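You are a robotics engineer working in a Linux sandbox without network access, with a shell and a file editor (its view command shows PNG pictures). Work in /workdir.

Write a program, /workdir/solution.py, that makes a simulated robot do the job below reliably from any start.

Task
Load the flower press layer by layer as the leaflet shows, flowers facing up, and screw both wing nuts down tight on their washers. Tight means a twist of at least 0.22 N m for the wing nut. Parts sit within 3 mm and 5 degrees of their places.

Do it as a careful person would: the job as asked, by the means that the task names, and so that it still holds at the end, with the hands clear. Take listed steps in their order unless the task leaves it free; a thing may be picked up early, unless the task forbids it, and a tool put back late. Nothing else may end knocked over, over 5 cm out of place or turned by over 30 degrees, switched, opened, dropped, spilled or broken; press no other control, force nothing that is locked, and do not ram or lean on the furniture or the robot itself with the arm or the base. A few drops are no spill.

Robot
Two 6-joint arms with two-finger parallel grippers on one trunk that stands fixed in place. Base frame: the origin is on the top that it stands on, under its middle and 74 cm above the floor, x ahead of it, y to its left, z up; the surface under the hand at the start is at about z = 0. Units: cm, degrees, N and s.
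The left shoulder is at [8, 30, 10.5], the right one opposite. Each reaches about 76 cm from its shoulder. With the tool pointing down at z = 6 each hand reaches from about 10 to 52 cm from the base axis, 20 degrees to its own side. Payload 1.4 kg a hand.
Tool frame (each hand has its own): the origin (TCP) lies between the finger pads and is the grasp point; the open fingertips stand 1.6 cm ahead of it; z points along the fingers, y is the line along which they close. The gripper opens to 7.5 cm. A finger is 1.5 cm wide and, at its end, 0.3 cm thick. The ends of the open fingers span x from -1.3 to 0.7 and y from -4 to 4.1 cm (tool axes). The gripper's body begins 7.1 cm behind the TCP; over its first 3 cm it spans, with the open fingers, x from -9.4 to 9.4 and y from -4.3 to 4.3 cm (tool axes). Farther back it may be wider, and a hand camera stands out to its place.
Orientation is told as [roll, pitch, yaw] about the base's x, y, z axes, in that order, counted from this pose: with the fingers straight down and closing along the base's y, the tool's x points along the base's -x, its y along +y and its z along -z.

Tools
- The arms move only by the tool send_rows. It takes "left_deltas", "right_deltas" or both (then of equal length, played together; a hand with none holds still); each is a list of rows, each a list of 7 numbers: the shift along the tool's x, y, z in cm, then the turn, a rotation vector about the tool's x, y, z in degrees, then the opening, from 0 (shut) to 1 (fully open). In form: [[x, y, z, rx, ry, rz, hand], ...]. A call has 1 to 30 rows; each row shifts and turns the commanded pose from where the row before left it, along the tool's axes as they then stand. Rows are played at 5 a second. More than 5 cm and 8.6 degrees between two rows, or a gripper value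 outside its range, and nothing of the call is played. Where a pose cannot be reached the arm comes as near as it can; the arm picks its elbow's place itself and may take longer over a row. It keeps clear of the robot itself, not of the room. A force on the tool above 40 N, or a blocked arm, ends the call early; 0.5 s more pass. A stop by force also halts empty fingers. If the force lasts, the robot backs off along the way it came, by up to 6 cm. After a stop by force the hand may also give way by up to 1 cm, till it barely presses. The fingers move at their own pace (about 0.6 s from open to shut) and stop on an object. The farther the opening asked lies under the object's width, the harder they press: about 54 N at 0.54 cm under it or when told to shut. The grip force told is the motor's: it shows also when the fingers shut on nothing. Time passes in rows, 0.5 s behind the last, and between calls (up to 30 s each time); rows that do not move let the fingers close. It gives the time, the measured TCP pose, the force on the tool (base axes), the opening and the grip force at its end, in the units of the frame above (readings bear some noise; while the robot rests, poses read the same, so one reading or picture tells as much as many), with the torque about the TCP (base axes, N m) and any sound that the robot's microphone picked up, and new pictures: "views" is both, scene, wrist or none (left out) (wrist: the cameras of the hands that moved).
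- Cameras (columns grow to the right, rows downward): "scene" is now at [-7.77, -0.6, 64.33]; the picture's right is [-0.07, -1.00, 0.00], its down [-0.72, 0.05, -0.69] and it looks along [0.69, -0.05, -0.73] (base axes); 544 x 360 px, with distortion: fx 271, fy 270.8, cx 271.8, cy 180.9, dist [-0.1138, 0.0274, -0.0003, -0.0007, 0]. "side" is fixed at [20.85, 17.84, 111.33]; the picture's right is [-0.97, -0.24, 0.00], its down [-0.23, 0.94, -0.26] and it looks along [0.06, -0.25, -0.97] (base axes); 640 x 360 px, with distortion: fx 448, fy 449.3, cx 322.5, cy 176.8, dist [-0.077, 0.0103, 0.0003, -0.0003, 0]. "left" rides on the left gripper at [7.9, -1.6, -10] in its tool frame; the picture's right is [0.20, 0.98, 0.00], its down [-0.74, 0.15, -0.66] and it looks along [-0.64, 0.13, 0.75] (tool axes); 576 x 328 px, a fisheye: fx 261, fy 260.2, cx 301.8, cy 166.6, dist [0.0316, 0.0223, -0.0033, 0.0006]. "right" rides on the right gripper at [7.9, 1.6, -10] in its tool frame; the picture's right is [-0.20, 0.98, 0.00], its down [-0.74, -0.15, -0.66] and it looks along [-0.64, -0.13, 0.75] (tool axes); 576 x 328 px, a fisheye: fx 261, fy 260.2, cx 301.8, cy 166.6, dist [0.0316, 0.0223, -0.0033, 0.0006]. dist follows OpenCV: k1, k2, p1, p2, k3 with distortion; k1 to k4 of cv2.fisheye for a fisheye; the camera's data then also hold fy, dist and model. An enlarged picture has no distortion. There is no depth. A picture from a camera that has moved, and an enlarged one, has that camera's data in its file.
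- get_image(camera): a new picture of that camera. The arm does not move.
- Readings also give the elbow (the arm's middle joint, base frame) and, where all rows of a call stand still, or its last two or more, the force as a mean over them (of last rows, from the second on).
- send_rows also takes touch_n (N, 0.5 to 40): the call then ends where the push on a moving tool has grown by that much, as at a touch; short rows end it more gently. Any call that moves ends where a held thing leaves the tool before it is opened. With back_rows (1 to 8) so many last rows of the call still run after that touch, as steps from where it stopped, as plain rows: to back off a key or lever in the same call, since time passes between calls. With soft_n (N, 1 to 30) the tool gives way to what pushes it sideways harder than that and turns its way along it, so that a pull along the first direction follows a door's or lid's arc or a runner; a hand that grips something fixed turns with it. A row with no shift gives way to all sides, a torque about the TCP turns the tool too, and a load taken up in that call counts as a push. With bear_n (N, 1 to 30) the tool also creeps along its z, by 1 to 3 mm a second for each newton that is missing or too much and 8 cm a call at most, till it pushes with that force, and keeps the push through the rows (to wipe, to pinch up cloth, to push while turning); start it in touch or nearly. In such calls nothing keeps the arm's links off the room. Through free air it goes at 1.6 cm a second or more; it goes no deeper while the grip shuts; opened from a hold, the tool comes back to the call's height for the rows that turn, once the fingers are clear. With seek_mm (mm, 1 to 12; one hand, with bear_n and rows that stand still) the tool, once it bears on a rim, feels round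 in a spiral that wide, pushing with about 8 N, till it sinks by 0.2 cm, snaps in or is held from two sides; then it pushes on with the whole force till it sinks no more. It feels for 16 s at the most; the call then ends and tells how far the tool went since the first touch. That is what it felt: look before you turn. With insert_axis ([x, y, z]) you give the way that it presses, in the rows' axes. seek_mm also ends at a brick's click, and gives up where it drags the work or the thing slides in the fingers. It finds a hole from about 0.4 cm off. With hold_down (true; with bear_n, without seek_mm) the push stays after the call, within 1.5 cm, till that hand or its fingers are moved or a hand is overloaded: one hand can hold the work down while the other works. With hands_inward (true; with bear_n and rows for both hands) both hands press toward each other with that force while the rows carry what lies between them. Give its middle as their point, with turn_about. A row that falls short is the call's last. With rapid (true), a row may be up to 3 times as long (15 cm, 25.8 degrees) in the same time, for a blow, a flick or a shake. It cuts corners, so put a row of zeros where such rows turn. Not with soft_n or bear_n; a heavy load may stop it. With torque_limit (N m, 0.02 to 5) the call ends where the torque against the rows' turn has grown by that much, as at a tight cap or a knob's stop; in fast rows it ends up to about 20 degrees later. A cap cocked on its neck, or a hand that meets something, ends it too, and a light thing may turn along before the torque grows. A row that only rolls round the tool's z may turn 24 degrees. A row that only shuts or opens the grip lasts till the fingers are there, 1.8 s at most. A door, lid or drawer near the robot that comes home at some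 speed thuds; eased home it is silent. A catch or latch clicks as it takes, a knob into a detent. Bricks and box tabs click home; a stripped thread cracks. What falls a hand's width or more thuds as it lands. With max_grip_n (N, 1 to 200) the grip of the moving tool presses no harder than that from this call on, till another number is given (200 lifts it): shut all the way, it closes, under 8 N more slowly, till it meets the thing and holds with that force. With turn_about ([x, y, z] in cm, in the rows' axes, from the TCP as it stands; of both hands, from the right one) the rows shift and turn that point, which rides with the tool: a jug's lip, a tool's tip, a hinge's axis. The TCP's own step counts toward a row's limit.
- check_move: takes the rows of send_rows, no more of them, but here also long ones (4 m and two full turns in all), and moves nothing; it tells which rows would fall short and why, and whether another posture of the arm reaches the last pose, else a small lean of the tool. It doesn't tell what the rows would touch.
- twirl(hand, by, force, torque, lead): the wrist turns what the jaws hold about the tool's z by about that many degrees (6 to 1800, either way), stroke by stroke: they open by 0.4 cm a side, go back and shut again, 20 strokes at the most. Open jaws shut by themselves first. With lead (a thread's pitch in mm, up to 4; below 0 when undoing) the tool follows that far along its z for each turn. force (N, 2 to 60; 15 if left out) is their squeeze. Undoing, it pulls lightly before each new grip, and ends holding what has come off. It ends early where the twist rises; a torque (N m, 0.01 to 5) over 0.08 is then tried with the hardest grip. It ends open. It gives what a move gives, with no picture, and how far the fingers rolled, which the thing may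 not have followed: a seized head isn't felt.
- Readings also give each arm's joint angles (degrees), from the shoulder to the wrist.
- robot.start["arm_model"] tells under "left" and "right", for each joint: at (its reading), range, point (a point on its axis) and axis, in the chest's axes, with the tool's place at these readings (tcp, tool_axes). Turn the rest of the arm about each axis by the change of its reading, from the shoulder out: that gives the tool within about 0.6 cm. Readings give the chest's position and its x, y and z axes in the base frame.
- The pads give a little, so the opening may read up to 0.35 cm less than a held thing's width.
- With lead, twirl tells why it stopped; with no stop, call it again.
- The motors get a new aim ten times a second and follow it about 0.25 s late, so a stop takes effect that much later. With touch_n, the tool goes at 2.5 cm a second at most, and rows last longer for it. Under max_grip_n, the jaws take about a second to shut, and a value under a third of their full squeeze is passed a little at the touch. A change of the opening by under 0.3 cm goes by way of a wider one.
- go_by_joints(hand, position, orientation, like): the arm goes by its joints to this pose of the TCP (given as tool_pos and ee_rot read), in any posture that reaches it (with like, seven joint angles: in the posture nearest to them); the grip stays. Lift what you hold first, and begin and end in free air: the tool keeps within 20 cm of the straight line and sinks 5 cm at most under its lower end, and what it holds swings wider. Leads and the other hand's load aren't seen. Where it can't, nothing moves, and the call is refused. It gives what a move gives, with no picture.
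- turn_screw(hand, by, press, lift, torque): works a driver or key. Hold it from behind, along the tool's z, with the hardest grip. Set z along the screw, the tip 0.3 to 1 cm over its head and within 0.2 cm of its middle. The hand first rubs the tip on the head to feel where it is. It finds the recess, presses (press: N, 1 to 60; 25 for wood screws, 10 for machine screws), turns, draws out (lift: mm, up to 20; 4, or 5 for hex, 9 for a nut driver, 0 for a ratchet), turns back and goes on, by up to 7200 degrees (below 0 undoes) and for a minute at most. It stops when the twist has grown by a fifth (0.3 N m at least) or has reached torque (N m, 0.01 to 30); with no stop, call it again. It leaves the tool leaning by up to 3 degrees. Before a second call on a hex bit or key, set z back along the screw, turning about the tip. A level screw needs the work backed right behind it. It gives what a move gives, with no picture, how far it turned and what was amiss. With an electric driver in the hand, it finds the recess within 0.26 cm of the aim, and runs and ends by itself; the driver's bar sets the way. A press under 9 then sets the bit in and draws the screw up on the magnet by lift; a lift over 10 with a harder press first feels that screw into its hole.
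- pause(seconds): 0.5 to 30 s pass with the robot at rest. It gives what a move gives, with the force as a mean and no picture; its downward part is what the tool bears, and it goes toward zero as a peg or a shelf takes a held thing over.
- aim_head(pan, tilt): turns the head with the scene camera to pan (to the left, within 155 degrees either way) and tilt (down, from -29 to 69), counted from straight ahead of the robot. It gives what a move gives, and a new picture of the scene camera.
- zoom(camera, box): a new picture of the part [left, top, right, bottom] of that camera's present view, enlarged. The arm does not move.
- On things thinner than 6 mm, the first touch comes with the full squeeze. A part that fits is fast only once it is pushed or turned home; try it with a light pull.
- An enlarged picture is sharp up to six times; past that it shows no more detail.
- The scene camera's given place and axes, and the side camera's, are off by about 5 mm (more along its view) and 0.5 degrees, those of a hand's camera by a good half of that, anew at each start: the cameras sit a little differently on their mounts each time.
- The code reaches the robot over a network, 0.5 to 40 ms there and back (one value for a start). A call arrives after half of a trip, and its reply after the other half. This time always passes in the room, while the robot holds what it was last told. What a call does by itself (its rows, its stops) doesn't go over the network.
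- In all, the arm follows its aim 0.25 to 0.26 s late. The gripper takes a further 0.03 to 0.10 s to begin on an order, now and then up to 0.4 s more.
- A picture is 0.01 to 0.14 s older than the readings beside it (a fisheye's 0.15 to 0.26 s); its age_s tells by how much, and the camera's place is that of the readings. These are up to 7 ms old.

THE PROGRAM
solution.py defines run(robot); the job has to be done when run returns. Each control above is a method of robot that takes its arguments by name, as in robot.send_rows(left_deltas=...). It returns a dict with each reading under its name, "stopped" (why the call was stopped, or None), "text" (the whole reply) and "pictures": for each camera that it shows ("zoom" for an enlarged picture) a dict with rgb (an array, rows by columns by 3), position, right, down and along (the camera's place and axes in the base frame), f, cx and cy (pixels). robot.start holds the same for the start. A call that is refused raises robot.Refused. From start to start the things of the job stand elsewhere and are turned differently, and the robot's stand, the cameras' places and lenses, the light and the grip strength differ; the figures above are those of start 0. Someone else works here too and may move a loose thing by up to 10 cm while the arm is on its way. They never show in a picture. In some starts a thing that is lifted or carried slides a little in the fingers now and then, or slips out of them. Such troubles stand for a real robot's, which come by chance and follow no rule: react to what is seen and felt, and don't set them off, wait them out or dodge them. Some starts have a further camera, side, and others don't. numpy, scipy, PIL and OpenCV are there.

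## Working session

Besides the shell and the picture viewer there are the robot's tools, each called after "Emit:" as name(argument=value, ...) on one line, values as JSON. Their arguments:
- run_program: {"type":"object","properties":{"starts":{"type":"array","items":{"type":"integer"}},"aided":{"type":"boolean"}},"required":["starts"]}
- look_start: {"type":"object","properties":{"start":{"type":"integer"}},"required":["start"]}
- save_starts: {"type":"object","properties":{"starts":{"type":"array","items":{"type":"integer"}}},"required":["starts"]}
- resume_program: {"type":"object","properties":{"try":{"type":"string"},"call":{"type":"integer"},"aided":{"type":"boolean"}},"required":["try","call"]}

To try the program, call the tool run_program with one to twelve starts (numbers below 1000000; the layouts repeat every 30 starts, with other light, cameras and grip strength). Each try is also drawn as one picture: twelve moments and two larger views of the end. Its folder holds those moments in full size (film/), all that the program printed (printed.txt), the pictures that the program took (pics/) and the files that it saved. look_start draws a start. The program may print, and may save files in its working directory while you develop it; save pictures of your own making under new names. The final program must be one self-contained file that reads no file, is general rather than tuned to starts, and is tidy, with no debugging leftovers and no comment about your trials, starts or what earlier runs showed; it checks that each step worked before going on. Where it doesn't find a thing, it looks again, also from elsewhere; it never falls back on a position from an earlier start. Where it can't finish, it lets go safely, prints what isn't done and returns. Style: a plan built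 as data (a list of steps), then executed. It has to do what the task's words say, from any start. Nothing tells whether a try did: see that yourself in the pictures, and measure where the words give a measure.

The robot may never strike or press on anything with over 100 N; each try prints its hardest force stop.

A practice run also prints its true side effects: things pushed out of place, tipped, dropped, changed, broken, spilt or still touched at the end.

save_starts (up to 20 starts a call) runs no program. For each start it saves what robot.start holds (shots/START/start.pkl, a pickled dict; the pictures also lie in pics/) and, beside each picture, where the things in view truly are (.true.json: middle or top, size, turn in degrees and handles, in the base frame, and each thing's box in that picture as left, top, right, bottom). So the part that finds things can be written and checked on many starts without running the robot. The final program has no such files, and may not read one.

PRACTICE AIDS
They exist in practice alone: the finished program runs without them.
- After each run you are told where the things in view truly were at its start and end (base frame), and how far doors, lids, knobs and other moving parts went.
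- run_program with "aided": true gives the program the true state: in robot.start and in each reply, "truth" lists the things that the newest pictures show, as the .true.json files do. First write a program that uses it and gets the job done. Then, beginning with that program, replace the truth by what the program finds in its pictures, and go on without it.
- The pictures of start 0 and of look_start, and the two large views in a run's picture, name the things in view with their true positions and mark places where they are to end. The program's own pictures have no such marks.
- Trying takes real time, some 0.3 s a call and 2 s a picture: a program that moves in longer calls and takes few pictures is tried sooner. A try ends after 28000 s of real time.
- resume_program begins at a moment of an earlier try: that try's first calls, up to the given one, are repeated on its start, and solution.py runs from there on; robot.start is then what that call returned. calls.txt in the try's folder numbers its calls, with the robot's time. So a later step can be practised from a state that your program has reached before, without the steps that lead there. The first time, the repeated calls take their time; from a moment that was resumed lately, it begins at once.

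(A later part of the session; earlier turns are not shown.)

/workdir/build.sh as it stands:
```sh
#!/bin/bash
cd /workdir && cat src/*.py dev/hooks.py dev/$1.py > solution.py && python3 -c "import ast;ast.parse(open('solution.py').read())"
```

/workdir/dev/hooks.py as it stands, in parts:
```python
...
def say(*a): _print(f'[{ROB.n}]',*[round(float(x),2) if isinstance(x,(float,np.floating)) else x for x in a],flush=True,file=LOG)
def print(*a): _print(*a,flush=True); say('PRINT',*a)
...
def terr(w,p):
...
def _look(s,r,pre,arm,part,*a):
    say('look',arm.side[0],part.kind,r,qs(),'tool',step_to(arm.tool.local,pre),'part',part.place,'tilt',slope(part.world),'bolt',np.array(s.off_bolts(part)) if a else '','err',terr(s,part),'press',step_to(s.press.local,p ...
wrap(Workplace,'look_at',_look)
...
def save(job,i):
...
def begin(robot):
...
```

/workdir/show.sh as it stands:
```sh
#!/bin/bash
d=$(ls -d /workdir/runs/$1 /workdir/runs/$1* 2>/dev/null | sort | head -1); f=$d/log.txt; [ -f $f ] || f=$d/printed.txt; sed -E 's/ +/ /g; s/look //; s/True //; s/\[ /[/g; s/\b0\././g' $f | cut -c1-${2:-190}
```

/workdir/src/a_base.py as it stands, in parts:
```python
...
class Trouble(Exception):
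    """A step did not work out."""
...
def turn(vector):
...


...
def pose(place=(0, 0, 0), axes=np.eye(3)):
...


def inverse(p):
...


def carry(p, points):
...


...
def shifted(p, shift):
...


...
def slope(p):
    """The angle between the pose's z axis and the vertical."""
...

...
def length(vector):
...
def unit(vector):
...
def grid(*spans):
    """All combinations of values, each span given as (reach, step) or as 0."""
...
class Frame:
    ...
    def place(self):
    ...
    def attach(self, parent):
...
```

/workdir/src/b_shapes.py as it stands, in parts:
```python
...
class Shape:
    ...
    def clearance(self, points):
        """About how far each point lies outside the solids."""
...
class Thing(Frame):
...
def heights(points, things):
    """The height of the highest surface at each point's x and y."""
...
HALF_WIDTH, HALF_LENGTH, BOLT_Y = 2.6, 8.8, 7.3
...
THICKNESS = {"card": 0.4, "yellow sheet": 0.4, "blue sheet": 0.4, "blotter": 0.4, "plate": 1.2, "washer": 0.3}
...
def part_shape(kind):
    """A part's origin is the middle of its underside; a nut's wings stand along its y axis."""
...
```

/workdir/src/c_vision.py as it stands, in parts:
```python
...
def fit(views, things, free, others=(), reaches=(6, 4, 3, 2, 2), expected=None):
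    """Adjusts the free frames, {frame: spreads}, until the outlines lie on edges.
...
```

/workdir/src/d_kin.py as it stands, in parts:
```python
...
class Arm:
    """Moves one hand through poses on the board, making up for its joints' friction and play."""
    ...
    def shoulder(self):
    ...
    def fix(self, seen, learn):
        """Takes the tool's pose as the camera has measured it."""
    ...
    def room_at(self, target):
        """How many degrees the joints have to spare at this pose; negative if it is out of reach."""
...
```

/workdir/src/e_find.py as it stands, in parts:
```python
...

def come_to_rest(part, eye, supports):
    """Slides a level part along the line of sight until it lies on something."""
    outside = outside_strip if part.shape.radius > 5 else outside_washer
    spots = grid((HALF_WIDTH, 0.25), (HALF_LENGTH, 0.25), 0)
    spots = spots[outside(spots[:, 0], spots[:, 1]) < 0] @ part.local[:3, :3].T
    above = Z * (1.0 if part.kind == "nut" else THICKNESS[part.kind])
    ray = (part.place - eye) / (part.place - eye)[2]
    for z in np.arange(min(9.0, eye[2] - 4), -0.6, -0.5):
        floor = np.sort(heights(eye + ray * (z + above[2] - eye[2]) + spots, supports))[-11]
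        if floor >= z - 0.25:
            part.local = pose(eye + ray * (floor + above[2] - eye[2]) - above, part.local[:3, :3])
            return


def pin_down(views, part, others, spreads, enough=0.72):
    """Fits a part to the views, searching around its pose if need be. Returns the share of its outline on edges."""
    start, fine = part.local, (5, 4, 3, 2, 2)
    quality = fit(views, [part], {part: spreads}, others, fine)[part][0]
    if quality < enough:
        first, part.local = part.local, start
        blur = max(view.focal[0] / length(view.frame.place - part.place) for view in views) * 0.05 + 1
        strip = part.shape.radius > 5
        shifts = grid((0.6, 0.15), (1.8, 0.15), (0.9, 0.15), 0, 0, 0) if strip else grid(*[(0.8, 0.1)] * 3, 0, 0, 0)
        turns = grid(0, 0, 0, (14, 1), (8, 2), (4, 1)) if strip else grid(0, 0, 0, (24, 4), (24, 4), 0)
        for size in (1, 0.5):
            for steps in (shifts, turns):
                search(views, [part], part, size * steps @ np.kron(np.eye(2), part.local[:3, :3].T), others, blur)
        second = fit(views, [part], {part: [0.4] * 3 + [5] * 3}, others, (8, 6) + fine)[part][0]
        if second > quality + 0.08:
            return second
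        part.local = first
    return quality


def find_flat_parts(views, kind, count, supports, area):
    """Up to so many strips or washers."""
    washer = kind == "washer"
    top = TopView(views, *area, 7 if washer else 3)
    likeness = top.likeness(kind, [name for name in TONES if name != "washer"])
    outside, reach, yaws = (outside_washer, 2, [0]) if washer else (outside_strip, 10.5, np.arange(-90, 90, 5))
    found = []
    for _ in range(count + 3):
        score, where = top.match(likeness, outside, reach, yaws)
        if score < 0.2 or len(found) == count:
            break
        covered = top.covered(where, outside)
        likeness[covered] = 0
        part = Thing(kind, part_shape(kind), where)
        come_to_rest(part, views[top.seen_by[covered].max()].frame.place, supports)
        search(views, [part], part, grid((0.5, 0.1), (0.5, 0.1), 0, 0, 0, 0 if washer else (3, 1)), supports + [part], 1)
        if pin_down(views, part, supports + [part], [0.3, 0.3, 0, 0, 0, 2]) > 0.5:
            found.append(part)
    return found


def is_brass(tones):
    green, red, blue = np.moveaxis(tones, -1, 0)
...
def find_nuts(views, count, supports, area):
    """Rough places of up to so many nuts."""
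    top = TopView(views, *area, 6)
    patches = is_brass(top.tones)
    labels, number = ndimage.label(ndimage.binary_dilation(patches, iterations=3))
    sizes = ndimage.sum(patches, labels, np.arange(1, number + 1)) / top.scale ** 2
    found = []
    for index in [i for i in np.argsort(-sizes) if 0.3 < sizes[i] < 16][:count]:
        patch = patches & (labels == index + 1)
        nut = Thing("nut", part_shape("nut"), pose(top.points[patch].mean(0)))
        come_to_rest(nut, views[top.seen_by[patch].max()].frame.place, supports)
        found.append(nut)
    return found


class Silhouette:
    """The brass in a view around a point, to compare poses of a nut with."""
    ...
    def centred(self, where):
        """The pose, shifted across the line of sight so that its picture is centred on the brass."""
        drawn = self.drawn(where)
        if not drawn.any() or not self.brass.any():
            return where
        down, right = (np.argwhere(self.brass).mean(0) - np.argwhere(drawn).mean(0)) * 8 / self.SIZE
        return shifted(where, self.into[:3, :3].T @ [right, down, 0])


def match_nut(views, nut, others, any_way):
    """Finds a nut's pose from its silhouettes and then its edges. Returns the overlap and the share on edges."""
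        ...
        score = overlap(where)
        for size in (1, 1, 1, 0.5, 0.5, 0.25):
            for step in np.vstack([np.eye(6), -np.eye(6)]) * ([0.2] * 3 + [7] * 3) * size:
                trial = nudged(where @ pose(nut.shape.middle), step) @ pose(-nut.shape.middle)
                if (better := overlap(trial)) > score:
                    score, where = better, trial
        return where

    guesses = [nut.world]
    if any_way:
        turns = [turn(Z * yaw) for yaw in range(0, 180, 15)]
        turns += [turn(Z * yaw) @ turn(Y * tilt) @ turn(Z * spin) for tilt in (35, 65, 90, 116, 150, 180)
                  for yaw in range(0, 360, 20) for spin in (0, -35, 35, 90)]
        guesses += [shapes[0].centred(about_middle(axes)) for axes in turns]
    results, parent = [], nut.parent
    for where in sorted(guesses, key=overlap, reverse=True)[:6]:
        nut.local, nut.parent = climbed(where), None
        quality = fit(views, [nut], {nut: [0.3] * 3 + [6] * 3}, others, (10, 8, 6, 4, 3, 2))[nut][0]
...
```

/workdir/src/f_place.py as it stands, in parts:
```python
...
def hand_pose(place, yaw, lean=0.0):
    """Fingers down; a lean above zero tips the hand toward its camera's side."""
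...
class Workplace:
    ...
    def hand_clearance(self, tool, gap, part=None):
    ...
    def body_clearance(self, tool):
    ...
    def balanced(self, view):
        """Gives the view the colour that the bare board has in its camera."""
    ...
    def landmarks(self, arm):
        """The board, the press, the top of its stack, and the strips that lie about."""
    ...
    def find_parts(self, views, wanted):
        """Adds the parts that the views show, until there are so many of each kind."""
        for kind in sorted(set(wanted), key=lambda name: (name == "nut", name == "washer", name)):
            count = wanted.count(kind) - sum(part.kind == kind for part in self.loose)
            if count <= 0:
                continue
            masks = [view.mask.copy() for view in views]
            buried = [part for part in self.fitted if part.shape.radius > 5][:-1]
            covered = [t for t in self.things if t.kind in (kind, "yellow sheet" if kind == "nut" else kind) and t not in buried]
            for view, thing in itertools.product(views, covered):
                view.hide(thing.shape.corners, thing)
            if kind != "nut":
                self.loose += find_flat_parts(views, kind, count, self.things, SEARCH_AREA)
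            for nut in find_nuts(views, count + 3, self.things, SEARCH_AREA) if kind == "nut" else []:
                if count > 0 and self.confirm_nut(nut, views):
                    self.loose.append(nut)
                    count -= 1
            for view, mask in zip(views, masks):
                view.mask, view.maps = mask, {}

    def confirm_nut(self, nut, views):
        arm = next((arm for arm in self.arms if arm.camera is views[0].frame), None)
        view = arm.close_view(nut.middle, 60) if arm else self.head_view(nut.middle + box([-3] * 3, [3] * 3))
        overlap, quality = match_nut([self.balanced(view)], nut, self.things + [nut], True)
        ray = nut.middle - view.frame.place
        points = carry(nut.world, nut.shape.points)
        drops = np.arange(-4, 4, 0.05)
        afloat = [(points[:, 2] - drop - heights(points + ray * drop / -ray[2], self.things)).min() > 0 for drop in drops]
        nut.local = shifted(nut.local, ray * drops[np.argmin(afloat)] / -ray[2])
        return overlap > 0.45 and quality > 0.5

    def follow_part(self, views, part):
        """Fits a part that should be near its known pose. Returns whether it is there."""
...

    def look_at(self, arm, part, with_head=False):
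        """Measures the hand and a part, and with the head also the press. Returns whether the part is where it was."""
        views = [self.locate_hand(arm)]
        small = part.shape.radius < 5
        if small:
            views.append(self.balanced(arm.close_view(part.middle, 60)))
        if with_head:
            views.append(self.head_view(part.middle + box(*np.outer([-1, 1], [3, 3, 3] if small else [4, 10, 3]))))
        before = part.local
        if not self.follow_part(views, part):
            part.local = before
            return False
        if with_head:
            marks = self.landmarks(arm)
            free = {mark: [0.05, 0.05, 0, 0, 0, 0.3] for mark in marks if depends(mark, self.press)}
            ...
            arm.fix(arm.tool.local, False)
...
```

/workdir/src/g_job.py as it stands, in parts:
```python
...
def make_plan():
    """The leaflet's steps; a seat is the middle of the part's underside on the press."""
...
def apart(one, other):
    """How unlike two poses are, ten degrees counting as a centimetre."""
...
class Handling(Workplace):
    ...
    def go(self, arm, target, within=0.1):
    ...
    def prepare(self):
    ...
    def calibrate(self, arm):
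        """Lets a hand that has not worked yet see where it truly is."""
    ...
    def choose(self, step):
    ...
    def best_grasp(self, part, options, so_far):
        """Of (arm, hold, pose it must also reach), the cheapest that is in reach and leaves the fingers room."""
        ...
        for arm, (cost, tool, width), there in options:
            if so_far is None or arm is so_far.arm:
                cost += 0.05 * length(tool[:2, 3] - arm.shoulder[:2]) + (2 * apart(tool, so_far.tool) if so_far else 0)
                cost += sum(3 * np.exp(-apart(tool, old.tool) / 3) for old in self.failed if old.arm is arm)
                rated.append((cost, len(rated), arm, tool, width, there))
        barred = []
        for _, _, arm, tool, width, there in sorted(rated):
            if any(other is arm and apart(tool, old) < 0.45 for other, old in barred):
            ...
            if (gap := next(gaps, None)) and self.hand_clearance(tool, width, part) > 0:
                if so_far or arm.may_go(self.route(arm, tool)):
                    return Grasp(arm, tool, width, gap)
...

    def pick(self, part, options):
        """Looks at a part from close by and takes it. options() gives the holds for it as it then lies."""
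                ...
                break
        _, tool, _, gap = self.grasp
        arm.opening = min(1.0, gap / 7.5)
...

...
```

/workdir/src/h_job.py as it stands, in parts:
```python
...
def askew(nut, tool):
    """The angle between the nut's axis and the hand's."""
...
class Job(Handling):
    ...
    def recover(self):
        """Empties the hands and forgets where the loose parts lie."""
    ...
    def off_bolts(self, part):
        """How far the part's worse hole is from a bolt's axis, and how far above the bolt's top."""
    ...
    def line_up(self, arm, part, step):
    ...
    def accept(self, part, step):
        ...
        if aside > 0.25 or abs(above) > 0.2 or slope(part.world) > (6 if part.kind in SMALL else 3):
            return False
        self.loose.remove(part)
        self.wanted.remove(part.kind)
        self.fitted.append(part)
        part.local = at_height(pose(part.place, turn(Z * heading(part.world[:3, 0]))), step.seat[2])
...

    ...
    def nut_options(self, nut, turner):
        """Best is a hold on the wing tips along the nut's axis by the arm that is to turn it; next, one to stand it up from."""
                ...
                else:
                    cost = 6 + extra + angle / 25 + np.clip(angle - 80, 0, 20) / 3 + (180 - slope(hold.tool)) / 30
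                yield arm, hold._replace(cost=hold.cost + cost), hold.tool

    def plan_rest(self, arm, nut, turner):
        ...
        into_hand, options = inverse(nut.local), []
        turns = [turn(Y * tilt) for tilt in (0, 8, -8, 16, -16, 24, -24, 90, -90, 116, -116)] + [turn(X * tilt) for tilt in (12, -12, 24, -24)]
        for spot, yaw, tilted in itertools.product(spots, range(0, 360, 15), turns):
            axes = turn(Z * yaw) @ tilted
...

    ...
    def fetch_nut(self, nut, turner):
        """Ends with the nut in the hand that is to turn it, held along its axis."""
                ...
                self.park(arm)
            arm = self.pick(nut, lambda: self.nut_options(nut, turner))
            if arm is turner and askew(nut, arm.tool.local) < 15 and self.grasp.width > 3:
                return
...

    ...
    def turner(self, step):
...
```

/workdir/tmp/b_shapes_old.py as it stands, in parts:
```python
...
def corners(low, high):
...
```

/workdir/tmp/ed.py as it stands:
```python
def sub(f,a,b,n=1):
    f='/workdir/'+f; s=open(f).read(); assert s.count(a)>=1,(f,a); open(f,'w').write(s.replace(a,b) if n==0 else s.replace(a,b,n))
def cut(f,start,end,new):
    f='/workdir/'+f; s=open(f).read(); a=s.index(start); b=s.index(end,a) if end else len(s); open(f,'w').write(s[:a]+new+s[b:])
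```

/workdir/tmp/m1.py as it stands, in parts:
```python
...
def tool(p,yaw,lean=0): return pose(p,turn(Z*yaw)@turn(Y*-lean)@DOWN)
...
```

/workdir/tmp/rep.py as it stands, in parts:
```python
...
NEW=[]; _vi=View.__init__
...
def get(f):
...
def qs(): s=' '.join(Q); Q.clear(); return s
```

```bash
cd /workdir; sed -i 's/ls -d \/workdir\/runs\/$1\* | head -1/ls -d \/workdir\/runs\/$1 \/workdir\/runs\/$1* 2>\/dev\/null | sort | head -1/' show.sh; for s in 1 7 19 24; do echo == $s; ./show.sh 021_start$s 200 ; done
```

```text
== 1
[10] found p0.86 p0.71 p0.95 p0.72 p0.73 p0.84 p0.77 p1.0 p1.0 m[.83 .72] m[.83 .93] blot[9.62 25.53 2.6 ]0 blot[1.39 25.53 2.6 ]0 blue[-15. 25.52 2.6 ]0 card[-6.78 25.51 2.6 ]0 card[-15. -25.49 2.6 ]
[10] CHECKPOINT 0 t 24.92
[11] barred r [-22.45 -14.07 2.59] lean 40 j[71. -69. 165. 45. 100. -21.]
[12] barred r [-22.45 -13.62 2.61] lean 29 j[77. -43. 157. 43. 108. -12.]
[13] barred r [-22.44 -13.68 2.47] lean 21 j[78. -16. 145. 50. 111. -4.]
[14] barred r [-22.53 -14.27 2.47] lean 21 j[78. -18. 146. 51. 111. -4.]
[15] barred r [-22.41 -13.44 2.52] lean 21 j[78. -22. 147. 48. 110. -6.]
[15] barred l [-22.44 -13.68 2.47] lean 21 j[87. 65. 30. 81. 111. -11.]
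[15] barred l [-22.35 -13.08 2.47] lean 21 j[87. 61. 38. 77. 111. -12.]
[16] barred r [-22.54 -14.21 2.52] lean 21 j[78. -12. 142. 53. 111. -2.]
[16] barred l [-22.48 -13.91 2.52] lean 21 j[87. 55. 48. 67. 109. -13.]
[17] barred r [-22.05 -12.96 1.9 ] lean 0 j[70. -25. 148. 57. 90. -99.]
[18] grasp r [-22.05 -12.96 1.9 ] lean 0 j[42. -15. 143. 53. 90. 52.] w 1.6 gap 3.4 askew 82.85 t 29
[20] calib o[.77 1018.58] [-2.73 .32 -.17 2.18 -.91 -1.62]
[25] r nut o[.76 722.6 ] m[.88 .73] tool [.08 -.68 -.18 .3 -.98 -.25] part [-21.78 -12.13 .71] tilt 85.33 bolt err [-. -.08 .1 ] press 
[29] r nut o[.65 502.83] o[.66 504.34] m[.87 .68] tool [-.02 -.01 -.13 -.14 -.19 -.1 ] part [-21.76 -12.13 .64] tilt 85.27 bolt err [.05 -.09 .03] press 
[31] grip (0, 30) 1.41 26.9
[35] r nut o[.76 738.46] m[.8 .2] m[.87 .86] tool [-.03 -.06 .01 .13 .2 .16] part [-22.76 -12.53 3.76] tilt 91.68 bolt [23.35 -4.74] err [-.02 -.12 .13] press [-.02 .01 .1 ]
[36] rest [-7. -13. 2.55] 90.0 r [-7.37 -13.87 3.48] lean 6 j[15. 1. 125. 56. 85. 108.]
[41] r nut o[.53 586.98] o[.54 586.53] m[.84 .76] tool [.44 .38 -.1 -.03 .08 -.26] part [-6.7 -12.77 5.37] tilt 89.94 bolt [8.58 -3.13] err [-.04 -.11 -.03] press [-.1 .03 -.25]
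[46] r nut o[.58 495.76] o[.58 494.76] m[.88 .81] tool [.06 .02 .03 .07 .08 .07] part [-6.89 -13. 3.36] tilt 90.74 bolt [8.88 -5.14] err [-.01 -.06 -.05] press [-.1 .05 -.23]
[48] grip (np.float64(3.099999999999998),) 3.11 .0
[51] grasp r [-8.05 -13.71 3.52] lean 5 j[28. 6. 118. 51. 90. -3.] w 3.94 gap 4.84 askew 85.29 t 95
[55] r nut o[.68 1293.95] o[.68 1293.95] m[.91 .87] tool [-.22 .45 -.1 .29 -.41 -.19] part [-7.06 -12.65 2.54] tilt 89.94 bolt err [-.01 .05 .04] press 
[55] grasp r [-8.28 -13.3 3.54] lean 10 j[29. 2. 123. 46. 90. .] w 3.94 gap 4.84 askew 79.94 t 103
[59] r nut o[.66 1153.92] o[.66 1153.92] m[.9 .91] tool [-. .12 -.02 .33 .16 .09] part [-7.1 -12.67 2.59] tilt 89.88 bolt err [-.05 .03 .09] press 
[61] grip (0, 30) 3.77 28.6
[65] r nut o[.68 1362.19] o[.68 1362.18] m[.8 .7] tool [-.01 -.03 -.03 .15 -.04 -.1 ] part [-7.14 -12.76 5.56] tilt 89.67 bolt [8.84 -2.94] err [-.09 -.06 .07] press [-.08 -.07 -.34]
[65] PRINT TROUBLE there is no place to stand the nut up
== 7
[10] found p0.68 p0.67 p0.81 p0.68 p0.68 p0.86 p0.67 p1.0 p1.0 m[.82 .96] m[.76 .9 ] blot[9.62 25.53 2.6 ]0 blot[1.39 25.52 2.6 ]0 blue[-15. 25.52 2.6 ]0 card[-6.78 25.53 2.6 ]0 card[-15. -25.52 2.6 ]
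[10] CHECKPOINT 0 t 27.69
[11] barred r [-25.05 -13.99 1.69] lean 40 j[127. -21. 165. 48. 129. -72.]
[12] barred r [-25. -13.97 1.73] lean 35 j[122. -28. 165. 50. 125. -80.]
[13] barred r [-24.62 -13.81 1.69] lean 40 j[124. -23. 166. 47. 129. -75.]
[14] barred r [-25.28 -14.09 1.65] lean 45 j[98. -43. 161. 48. 133. 69.]
[15] barred r [-25.09 -14.01 1.82] lean 45 j[131. -14. 165. 46. 132. -65.]
[16] grasp r [-25. -13.97 1.73] lean 35 j[83. -42. 158. 45. 120. 55.] w 3.94 gap 5.74 askew 81.46 t 31
[18] calib o[.9 943.91] [1.38 .85 -.87 -.42 1.01 .41]
[23] r nut o[.48 1257.62] o[.6 1266.91] m[.68 .79] tool [1.46 -.15 -.85 -1.8 -1.11 .25] part [-22.53 -13.16 .94] tilt 116.56 bolt err [.79 .06 -.14] press 
[23] PRINT TROUBLE the nut cannot be taken where it lies
== 19
[10] found p0.96 p0.98 p0.99 p0.94 p0.94 p0.79 p0.92 p0.96 p1.0 m[.75 .82] m[.85 .96] blot[1.4 25.53 2.6 ]0 blot[9.63 25.53 2.6 ]0 blue[-15. 25.52 2.6 ]0 card[-6.77 25.5 2.6 ]0 card[-15.01 -25.6 2.6 ]
[10] CHECKPOINT 0 t 23.84
[11] grasp r [-21.44 -3.97 3.68] lean 12 j[58. -9. 134. 58. 101. 14.] w 1.6 gap 3.4 askew 78.48 t 33
[13] calib o[.86 972.91] [-1.54 .46 -.6 .66 -1.23 -5.19]
[17] r nut False o[.71 1061.72] o[.71 1061.82] m[.84 .36] m[.87 .49] tool [-.02 -.57 -.18 -.76 -.32 .06] part [-21.8 -3.6 2.29] tilt 66.97 bolt err [-.9 .29 1.51] press 
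[17] PRINT TROUBLE the nut is not where it was
== 24
[10] found p0.73 p0.73 p0.88 p0.66 p0.74 p0.91 p0.92 p1.0 p1.0 m[.79 .97] m[.69 .97] blot[1.39 25.53 2.6 ]0 blot[9.62 25.54 2.6 ]0 blue[-15.01 25.51 2.6 ]0 card[-6.77 25.52 2.6 ]0 card[-15. -25.52 2.6
[10] CHECKPOINT 0 t 28.66
[11] grasp r [-21.95 -9.44 1.75] lean 0 j[73. -10. 139. 51. 90. -79.] w 1.5 gap 3.3 askew .25 t 30
[13] calib o[.78 963.12] [-2.03 2.39 -2.29 3.14 -2.2 1.02]
[17] r nut o[.42 415.99] o[.68 435.66] m[.71 .87] tool [.47 -1.97 -.04 -1.01 -1.6 -.11] part [-21.79 -10.27 .57] tilt 1.36 bolt err [.08 -.86 .55] press 
[17] grasp r [-21.81 -10.26 2.32] lean 0 j[72. -12. 139. 53. 90. -81.] w 1.5 gap 3.3 askew 1.36 t 45
[21] r nut o[.85 328.45] m[.71 .76] tool [-.07 .5 -.37 .47 1.39 -.16] part [-21.89 -9.69 .29] tilt .36 bolt err [.01 -.28 .26] press 
[21] grasp r [-21.89 -9.69 2.04] lean 0 j[73. -11. 139. 52. 90. -80.] w 1.5 gap 3.3 askew .36 t 50
[23] grip (0, 30) 1.41 28.7
[27] r nut o[.82 381.96] m[.75 .72] tool [-.16 .16 -.12 .39 .62 .16] part [-21.92 -9.87 3.2 ] tilt .49 bolt [22.07 -5.3 ] err [-.03 -.47 .28] press [. . -.]
[28] rest [-7. -13. 1.8] .0 r [-6.97 -13.12 3.64] lean 1 j[36. 10. 114. 55. 90. -54.]
[33] r nut o[.61 527.07] o[.61 527.07] m[.81 .49] m[.79 .69] tool [.27 .26 -.07 .51 .02 -.4 ] part [-6.67 -12.57 4.83] tilt .46 bolt [8.46 -3.67] err [.03 .02 .11] press [-.02 -.05 .02]
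[40] r nut o[.55 537.98] o[.55 537.98] m[.81 .72] tool [-.02 .05 -.02 .09 -.19 .27] part [-7.13 -12.97 2.69] tilt .2 bolt [9.01 -5.81] err [-.02 .03 .07] press [-.08 -.03 -.2 ]
[42] grip (np.float64(2.999999999999999),) 2.98 .1
[45] grasp r [-7. -13. 4.05] lean 0 j[26. 14. 109. 58. 90. 26.] w 3.94 gap 5.74 askew .0 t 88
[49] r nut False o[.82 1088.55] m[. .] m[. .] tool [.08 .17 .05 .17 -.18 -.06] part [-7. -13. 1.8] tilt .0 bolt err [2. -5.7 -.02] press 
[49] PRINT TROUBLE the nut is not where it was
```

```bash
cd /workdir && cat tmp/rep.py; ls runs/021_start24 runs/021_start1 | tr '\n' ' '; R=runs/021_start24; python3 tmp/mont.py tmp/a.png 1 0.6 $R/o0040_nut.jpg $R/o0049_nut.jpg runs/021_start7/o0023_nut.jpg runs/021_start24/o0017_nut.jpg; python3 -c "
import cv2;print(cv2.imread('/workdir/tmp/a.png').shape)"
```

```text
exec(open('/workdir/tmp/lib.py').read())
import io
NM={'press card':'card','yellow flower sheet':'yellow sheet','blue flower sheet':'blue sheet','white blotter':'blotter','press plate':'plate','press washer':'washer','wing nut':'nut'}
class Mock:
    def nxt(s,**k):
        p=s.pics.pop(0); return {'pictures':{k:{**v,'rgb':cv2.imdecode(v['rgb'],1)} for k,v in p.items()}}
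    get_image=zoom=nxt
M=Mock()
class _U(pickle.Unpickler):
    def persistent_load(s,i): return M if i=='rob' else None if i=='big' else globals()[i]
NEW=[]; _vi=View.__init__
def _init(s,*a): _vi(s,*a); NEW.append(s)
View.__init__=_init
def get(f):
    b,pics,T=pickle.load(open(f,'rb')); M.pics=list(pics); job,arm,part,a=_U(io.BytesIO(b)).load(); NEW.clear()
    for p in job.loose+job.fitted: p.shape=part_shape(p.kind)
    job.board.shape=board_shape(); job.press.shape=press_shape()
    return job,arm,part,a,T
def terr(job,p,T): return min([p.middle+job.c-t['centre'] for t in T if NM.get(t['name'])==p.kind] or [np.full(3,9.)],key=length)
Q=[]
for _n in ('overall','pin_down','match_nut'):
    def _mk(f,n):
        def g(*a,**k): r=f(*a,**k); Q.append(n[0]+str(np.round(r if n!='overall' else r[0],2))); return r
        return g
    globals()[_n]=_mk(globals()[_n],_n)
def qs(): s=' '.join(Q); Q.clear(); return s
runs/021_start1: calls.txt cp10.pkl film film.png log.txt look0025.pkl look0029.pkl look0035.pkl look0041.pkl look0046.pkl look0055.pkl look0059.pkl look0065.pkl o0010_find.jpg o0020_cal.jpg o0025_nut.jpg o0029_nut.jpg o0035_nut.jpg o0041_nut.jpg o0046_nut.jpg o0055_nut.jpg o0059_nut.jpg o0065_nut.jpg pics printed.txt solution.py  runs/021_start24: calls.txt cp10.pkl film film.png log.txt look0017.pkl look0021.pkl look0027.pkl look0033.pkl look0040.pkl look0049.pkl o0010_find.jpg o0013_cal.jpg o0017_nut.jpg o0021_nut.jpg o0027_nut.jpg o0033_nut.jpg o0040_nut.jpg o0049_nut.jpg pics printed.txt solution.py (1384, 1018, 3)
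```

View /workdir/tmp/a.png

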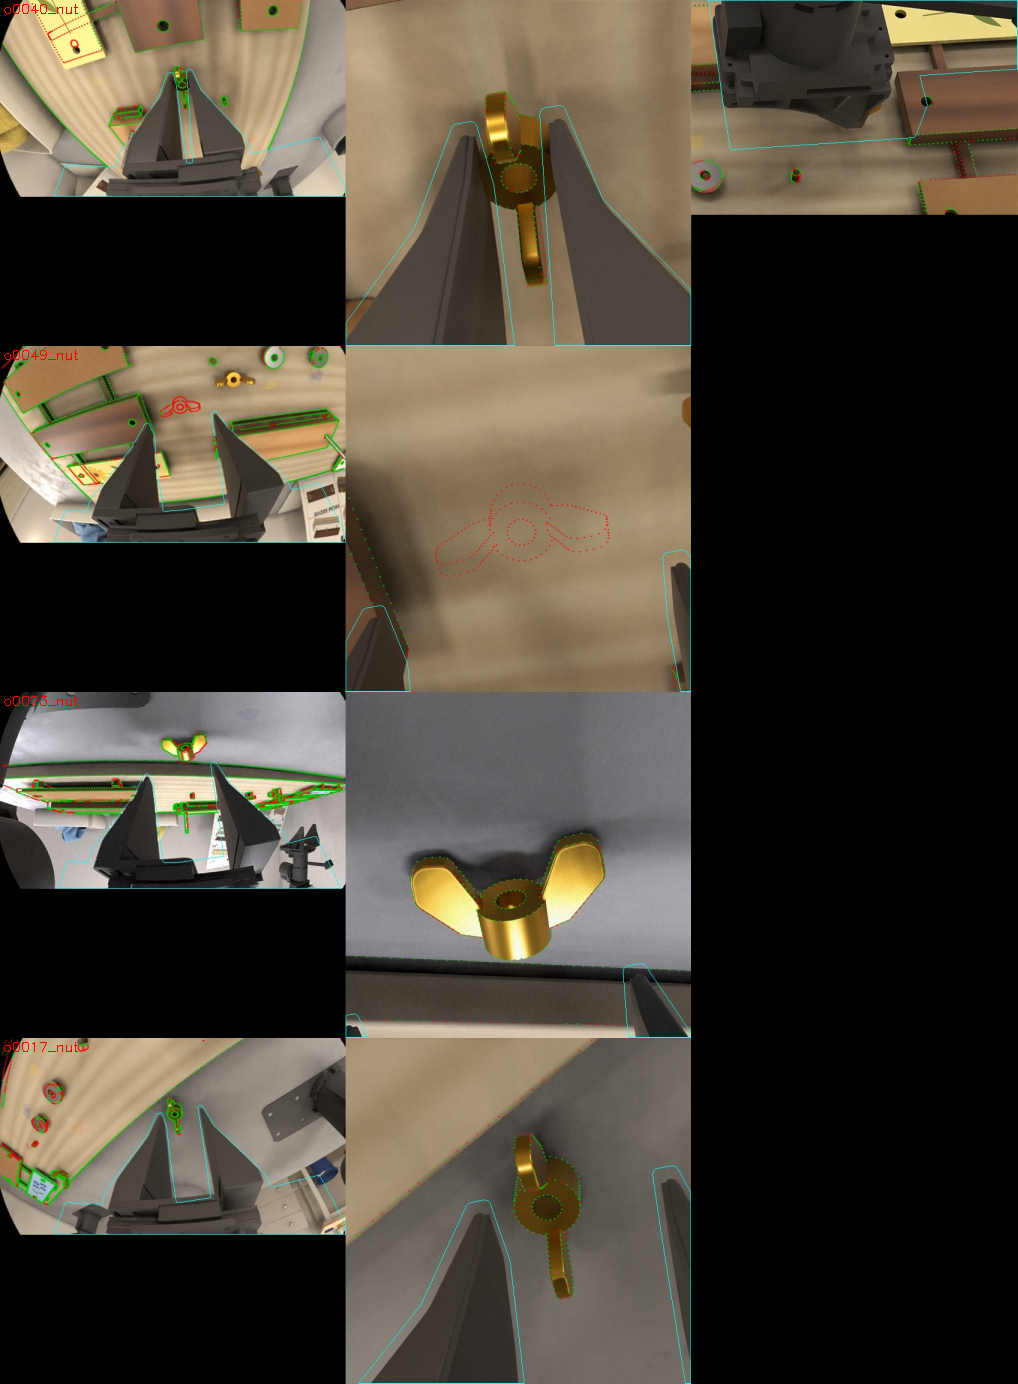

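```bash
cd /workdir && ./show.sh 021_start24 420 | head -1 | cut -c150-420; cat > tmp/r2.py <<'EOF'
exec(open('/workdir/tmp/rep.py').read())
Arm.may_go=lambda s,t: True
job,arm,part,a,T=get('runs/021_start1/look0065.pkl')
print(job.look_at(arm,part,*a),qs(),part.local,askew(part,arm.tool.local),job.grasp[2:])
for tilt in (90,-90):
  axes=turn(Z*0)@turn(Y*tilt); rest=pose(np.array([-7,-6,1.8])-Z*(part.shape.corners@axes[2]).min(),axes); tool=rest@inverse(part.local)
  print(180-slope(tool),arm.room_at(tool),job.clearance(Thing("nut", part.shape, shifted(rest, 0.7 * Z)), [part]),job.hand_clearance(shifted(tool, 0.4 * Z), job.grasp.width + 1.8, part),job.body_clearance(tool))
EOF
python3 tmp/r2.py
```

```text
2.6 ]0 card[-6.77 25.52 2.6 ]0 card[-15. -25.52 2.6 ]0 plat[-6.82 -25.5 2.6 ]0 yell[2.1 -25.89 1.69]2 wash[-10.99 -3. 2.7 ]0 wash[-10.97 3. 2.7 ]0 nut[-17.66 12.18 1.76]1 nut[-21.95 -9.43 . ]0
True o0.68 o0.68 m[0.79 0.69] [[ 0.17 -0.05  0.98 -1.13]
 [-0.28 -0.96 -0.    0.03]
 [ 0.95 -0.27 -0.18  1.14]
 [ 0.    0.    0.    1.  ]] 79.59076697676653 (np.float64(3.940000000000005), np.float64(4.840000000000005))
18.97627556064029 -15.390875320730572 0.7 -0.3995130174786967 1.5329368609847684
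161.0237244393597 -94.40678639626677 0.7 -13.076929043056879 -13.476929043056879
```

```bash
cd /workdir && python3 - <<'EOF'
exec(open('/workdir/tmp/ed.py').read())
E,F,G,H='src/e_find.py','src/f_place.py','src/g_job.py','src/h_job.py'
cut(E,'def come_to_rest','def pin_down','''def underside(part):
    """Points of a part that may bear on what it lies on."""
    if part.kind == "nut":
        return part.shape.points[::3]
    spots = grid((HALF_WIDTH, 0.25), (HALF_LENGTH, 0.25), 0)
    return spots[(outside_washer if part.kind == "washer" else outside_strip)(spots[:, 0], spots[:, 1]) < 0]


def afloat(part, shift, supports):
    """How high a part, if shifted, is above what is under it; a bolt through a hole does not count."""
    points = carry(part.world, underside(part)) + shift
    return np.sort(points[:, 2] - heights(points, supports))[0 if part.kind == "nut" else 10]


def come_to_rest(part, eye, supports):
    """Slides a part along the line of sight until it lies on something."""
    ray = (part.middle - eye) / (part.middle - eye)[2]
    for z in np.arange(min(9.0, eye[2] - 4), -1.5, -0.3):
        rise = z - part.place[2]
        if (gap := afloat(part, ray * rise, supports)) < 0.15:
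            part.local = shifted(part.local, ray * (rise - gap))
            return


''')
sub(E,'''        come_to_rest(part, views[top.seen_by[covered].max()].frame.place, supports)
''','''        eye = views[top.seen_by[covered].max()].frame.place
        part.local = shifted(where, -Z * THICKNESS[kind])
        come_to_rest(part, eye, supports)
''')
sub(E,'''            found.append(part)
    return found


def is_brass''','''            come_to_rest(part, eye, supports)
            found.append(part)
    return found


def is_brass''')
sub(E,'pose(top.points[patch].mean(0)))','pose(top.points[patch].mean(0) - Z))')
sub(E,'''        """The pose, shifted across the line of sight so that its picture is centred on the brass."""
        drawn = self.drawn(where)
        if not drawn.any() or not self.brass.any():
            return where
        down, right = (np.argwhere(self.brass).mean(0) - np.argwhere(drawn).mean(0)) * 8 / self.SIZE
        return shifted(where, self.into[:3, :3].T @ [right, down, 0])
''','''        """The pose, shifted so that its picture is centred on the brass and about as large."""
        drawn = self.drawn(where)
        if not drawn.any() or not self.brass.any():
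            return where
        down, right = (np.argwhere(self.brass).mean(0) - np.argwhere(drawn).mean(0)) * 8 / self.SIZE
        where = shifted(where, self.into[:3, :3].T @ [right, down, 0])
        ray = carry(where, part_shape("nut").middle) - self.view.frame.place
        return shifted(where, unit(ray) * np.clip(length(ray) * (np.sqrt(0.92 * drawn.sum() / self.brass.sum()) - 1), -2.5, 2.5))
''')
sub(E,'''    guesses = [nut.world]
''','''    guesses = [nut.world] + ([] if nut.parent else [shapes[0].centred(nut.world)])
''')
cut(F,'''        ray = nut.middle - view.frame.place''','''        return overlap > 0.45''','''        come_to_rest(nut, view.frame.place, [thing for thing in self.things if thing is not nut])
''')
sub(F,'match_nut([self.balanced(view)], nut, self.things + [nut], True)','match_nut([self.balanced(view)], nut, list({*self.things, nut}), True)')
sub(F,'''        return overlap > 0.45 and quality > 0.5

    def follow_part''','''        return view if overlap > 0.45 and quality > 0.5 else None

    def follow_part''')
sub(F,'''    def confirm_nut(self, nut, views):
        arm = next((arm for arm in self.arms if arm.camera is views[0].frame), None)
''','''    def confirm_nut(self, nut, camera):
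        """Measures a nut in an enlarged picture, which it returns if the nut is there."""
        arm = next((arm for arm in self.arms if arm.camera is camera), None)
''')
sub(F,'self.confirm_nut(nut, views)','self.confirm_nut(nut, views[0].frame)')
sub(F,'''    def look_at(self, arm, part, with_head=False):''','''    def anchor(self, arm, part, views, earlier):
        """Corrects the hand's place by a nut that the head saw earlier, for where its camera sees little of the board."""
        view, middle = earlier
        ray, miss = unit(middle - view.frame.place), middle - part.middle
        miss -= ray * (ray @ miss)
        part.attach(arm.tool)
        if length(miss) < 2.5:
            arm.tool.local = shifted(arm.tool.local, miss)
            fit(views, self.landmarks(arm), {arm.tool: [0.1, 0.1, 0.4, 0.7, 0.7, 0.7]}, self.things, (9, 7, 5, 3, 2, 2))
        gap = afloat(part, 0, [thing for thing in self.things if thing is not part])
        arm.fix(shifted(arm.tool.local, -Z * gap * (abs(gap) < 0.8)), False)
        part.attach(None)

    def look_at(self, arm, part, with_head=False, earlier=None):''')
sub(F,'''            return False
        if with_head:''','''            return False
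        if earlier is not None:
            self.anchor(arm, part, views, earlier)
        if with_head:''')
sub(F,'''        view, middle = earlier
        ray, miss = unit(middle - view.frame.place), middle - part.middle
''','''        ray, miss = unit(earlier - self.head.place), earlier - part.middle
''')
sub(F,'''Measures a nut in an enlarged picture, which it returns if the nut is there."""''','''Measures a nut in an enlarged picture. Returns whether it is there."""''')
sub(F,'return view if overlap > 0.45 and quality > 0.5 else None','return overlap > 0.45 and quality > 0.5')
sub(G,'''            if so_far is None or arm is so_far.arm:
                cost += 0.05 * length(tool[:2, 3] - arm.shoulder[:2]) + (2 * apart(tool, so_far.tool) if so_far else 0)
                cost += sum(3 * np.exp(-apart(tool, old.tool) / 3) for old in self.failed if old.arm is arm)
                rated.append((cost, len(rated), arm, tool, width, there))
''','''            change = min(apart(tool, so_far.tool), 4) if so_far and so_far.arm is arm else 4
            cost += change + 0.05 * length(tool[:2, 3] - arm.shoulder[:2])
            cost += sum(3 * np.exp(-apart(tool, old.tool) / 3) for old in self.failed if old.arm is arm)
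            rated.append((cost, len(rated), arm, tool, width, there, change))
''')
sub(G,'for _, _, arm, tool, width, there in sorted(rated):','for _, _, arm, tool, width, there, change in sorted(rated):')
sub(G,'if so_far or arm.may_go','if change < 1.5 or arm.may_go')
cut(G,'    def pick(','''        _, tool, _, gap = self.grasp''','''    def pick(self, part, options, earlier=None):
        """Looks at a part from close by and takes it. options() gives the holds for it as it then lies."""
        self.grasp, height = self.best_grasp(part, options(), None), 3.5
        for _ in range(8):
            arm = self.grasp.arm
            self.calibrate(arm)
            arm.opening = min(1.0, self.grasp.gap / 7.5)
            self.go(arm, shifted(self.grasp.tool, Z * height), 0.6 if height > 2 else 0.15)
            if not self.look_at(arm, part, False, earlier):
                raise Trouble(f"the {part.kind} is not where it was")
            self.grasp = self.best_grasp(part, options(), self.grasp)
            miss = apart(shifted(self.grasp.tool, Z * height), self.grasp.arm.tool.local)
            if height < 1 and miss < 0.8:
                break
            height = 0.9 if miss < 3 else 3.5
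        else:
            raise Trouble(f"the hand does not get into place over the {part.kind}")
''')
sub(H,'np.clip(angle - 80, 0, 20) / 3','np.clip(angle - 70, 0, 30) / 6')
sub(H,'''        turns = [turn(Y * tilt) for tilt in (0, 8, -8, 16, -16, 24, -24, 90, -90, 116, -116)] + [turn(X * tilt) for tilt in (12, -12, 24, -24)]
''','''        turns = [turn(Y * tilt) for tilt in (0, 8, -8, 16, -16, 24, -24, 116, -116)] + [turn(X * tilt) for tilt in (12, -12, 24, -24)]
        turns += [(tool @ nut.local)[:3, :3] for tool in (self.grasp.tool, hand_pose([0, 0, 0], 0))]
''')
sub(H,'''            arm = self.pick(nut, lambda: self.nut_options(nut, turner))
''','''            before = nut.local
            earlier = nut.middle if self.confirm_nut(nut, self.head) else None
            if earlier is None:
                nut.local = before
            arm = self.pick(nut, lambda: self.nut_options(nut, turner), earlier)
''')
sub(H,'''            earlier = nut.middle if self.confirm_nut(nut, self.head) else None
            if earlier is None:
                nut.local = before
''','''            seen = self.confirm_nut(nut, self.head)
            nut.local = nut.local if seen else before
''')
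sub(H,'self.nut_options(nut, turner), earlier)','self.nut_options(nut, turner), nut.middle if seen else None)')
sub('dev/hooks.py',"np.array(s.off_bolts(part)) if a else ''","np.array(s.off_bolts(part)) if a and a[0] else ''")
sub('dev/hooks.py',"[[0,1,5]] if a else ''","[[0,1,5]] if a and a[0] else ''")
EOF
cat > tmp/r3.py <<'EOF'
exec(open('/workdir/tmp/rep.py').read())
for f in ('7/look0023','19/look0017','24/look0017','24/look0021','1/look0025','1/look0055'):
    job,arm,part,a,T=get('runs/021_start'+f+'.pkl'); e0=terr(job,part,T); t=time.time()
    if f=='24/look0021': early=keep
    else: early=keep=part.middle
    r=job.look_at(arm,part,False,early); print(f,r,qs(),e0,terr(job,part,T),round(slope(part.world)),round(time.time()-t,1))
    v=NEW[-1]; s=Silhouette(v,part.middle); print('   area ratio',s.brass.sum()/s.drawn(part.world).sum())
EOF
python3 tmp/r3.py; cat tmp/s3.py | head -30
```

```text
7/look0023 True o0.47 o0.6 m[0.7  0.75] [-0.04 -0.05  0.  ] [0.18 0.08 0.02] 115 3.3
   area ratio 0.6952879581151833
19/look0017 True o0.7 o0.7 m[0.82 0.34] m[0.87 0.79] [-0.9   0.29  1.51] [-0.14  0.1  -0.02] 61 2.9
   area ratio 0.8676470588235294
24/look0017 True o0.44 o0.74 m[0.7  0.85] [-0.05 -0.04 -0.02] [-0.04 -0.08 -0.02] 0 1.5
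   area ratio 0.7059925093632958
24/look0021 True o0.85 m[0.72 0.74] [ 0.08 -0.86  0.55] [-0.05 -0.09 -0.02] 0 0.4
   area ratio 0.6974459724950884
1/look0025 True o0.73 o0.75 m[0.88 0.75] [-0.1  -0.13  0.14] [ 0.02 -0.1   0.33] 85 1.7
   area ratio 0.8827014218009479
1/look0055 True o0.68 o0.68 m[0.91 0.86] [ 0.17 -0.38  0.06] [0.01 0.03 0.05] 90 2.8
   area ratio 0.8943820224719101
exec(open('tmp/s2.py').read().split("if __name")[0])
sup=[Thing('board',board_shape(),pose()),Thing('press',press_shape(),pose())]; area=([-8,0,3],(24,48))
nm={'press card':'card','yellow flower sheet':'yellow sheet','blue flower sheet':'blue sheet','white blotter':'blotter','press plate':'plate','press washer':'washer','wing nut':'nut'}
for k in (0,3,10,12,22,25,28):
    vs,T,c=load(k); t0=time.time()
    for v in vs:
        bp=v.pixels(grid((15,1),(37,1),0)+[-3,0,1.8]); v.board_colour=np.median(v.sample(bp)[v.shows(bp)],0)
    fit(vs,sup,{vs[0].frame:[1]*6},sup,(3,2,2,2)); F=[]
    for kind,n in (('card',2),('yellow sheet',1),('blue sheet',1),('blotter',2),('plate',1),('washer',2)): F+=find_flat_parts(vs,kind,n,sup,area)
    for v in vs:
        for f in F:
            if f.kind=='yellow sheet': v.hide(f.shape.corners,f)
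    F+=find_nuts(vs,2,sup,area); print(k,len(F),round(time.time()-t0,1),end=' ')
    for f in F:
        e=min([f.middle+c-t['centre'] for t in T if nm.get(t['name'])==f.kind],key=length); print(f.kind[:3],e,round(heading(f.world[:3,0]),1) if f.shape.radius>5 else '',end=' ')
    print()
```

```bash
cd /workdir && python3 - <<'EOF'
exec(open('/workdir/tmp/ed.py').read())
sub('src/e_find.py','''        return shifted(where, unit(ray) * np.clip(length(ray) * (np.sqrt(0.92 * drawn.sum() / self.brass.sum()) - 1), -2.5, 2.5))
''','''        model, seen = (cv2.contourArea(cv2.convexHull(np.argwhere(mask).astype(np.int32))) + 1 for mask in (drawn, self.brass))
        return shifted(where, unit(ray) * np.clip(length(ray) * (np.sqrt(0.92 * model / seen) - 1), -2.5, 2.5))
''')
sub('tmp/r3.py',"s.brass.sum()/s.drawn(part.world).sum()","np.divide(*[cv2.contourArea(cv2.convexHull(np.argwhere(m).astype(np.int32))) for m in (s.brass,s.drawn(part.world))])")
EOF
python3 tmp/r3.py; cat > dev/e13.py <<'EOF'
def run(robot):
    job=begin(robot); job.prepare(); save(job,0)
    nuts=[p for p in job.loose if p.kind=='nut']; nut=min(nuts,key=lambda p:p.place[0]-slope(p.world))
    step=make_plan()[9 if nut.place[1]>0 else 10]; arm=job.turner(step)
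    for k in range(3):
      try:
        if k: job.recover(); nut=job.choose(step)
        job.fetch_nut(nut,arm); job.line_up(arm,nut,step); say('askew',askew(nut,arm.tool.local),nut.local[:3,3]); print('fetched',round(time.time()-T0)); break
      except Trouble as e: print('TROUBLE',e)
EOF
./build.sh e13
```

```text
7/look0023 True o0.47 o0.6 m[0.7  0.75] [-0.04 -0.05  0.  ] [0.18 0.08 0.02] 115 3.2
   area ratio 0.9423076923076923
19/look0017 True o0.7 o0.7 m[0.82 0.34] m[0.87 0.77] [-0.9   0.29  1.51] [-0.15  0.1  -0.01] 61 2.7
   area ratio 0.9319697643397066
24/look0017 True o0.44 o0.74 m[0.7  0.85] [-0.05 -0.04 -0.02] [-0.04 -0.08 -0.02] 0 1.4
   area ratio 0.8212765957446808
24/look0021 True o0.85 m[0.72 0.78] [ 0.08 -0.86  0.55] [-0.06 -0.08 -0.02] 0 0.4
   area ratio 0.8231653404067197
1/look0025 True o0.73 o0.75 m[0.89 0.82] [-0.1  -0.13  0.14] [-0.   -0.06  0.06] 89 1.6
   area ratio 0.9196228109564436
1/look0055 True o0.68 o0.68 m[0.9  0.85] [ 0.17 -0.38  0.06] [-0.   -0.02  0.05] 90 2.6
   area ratio 0.9303710490151168
```

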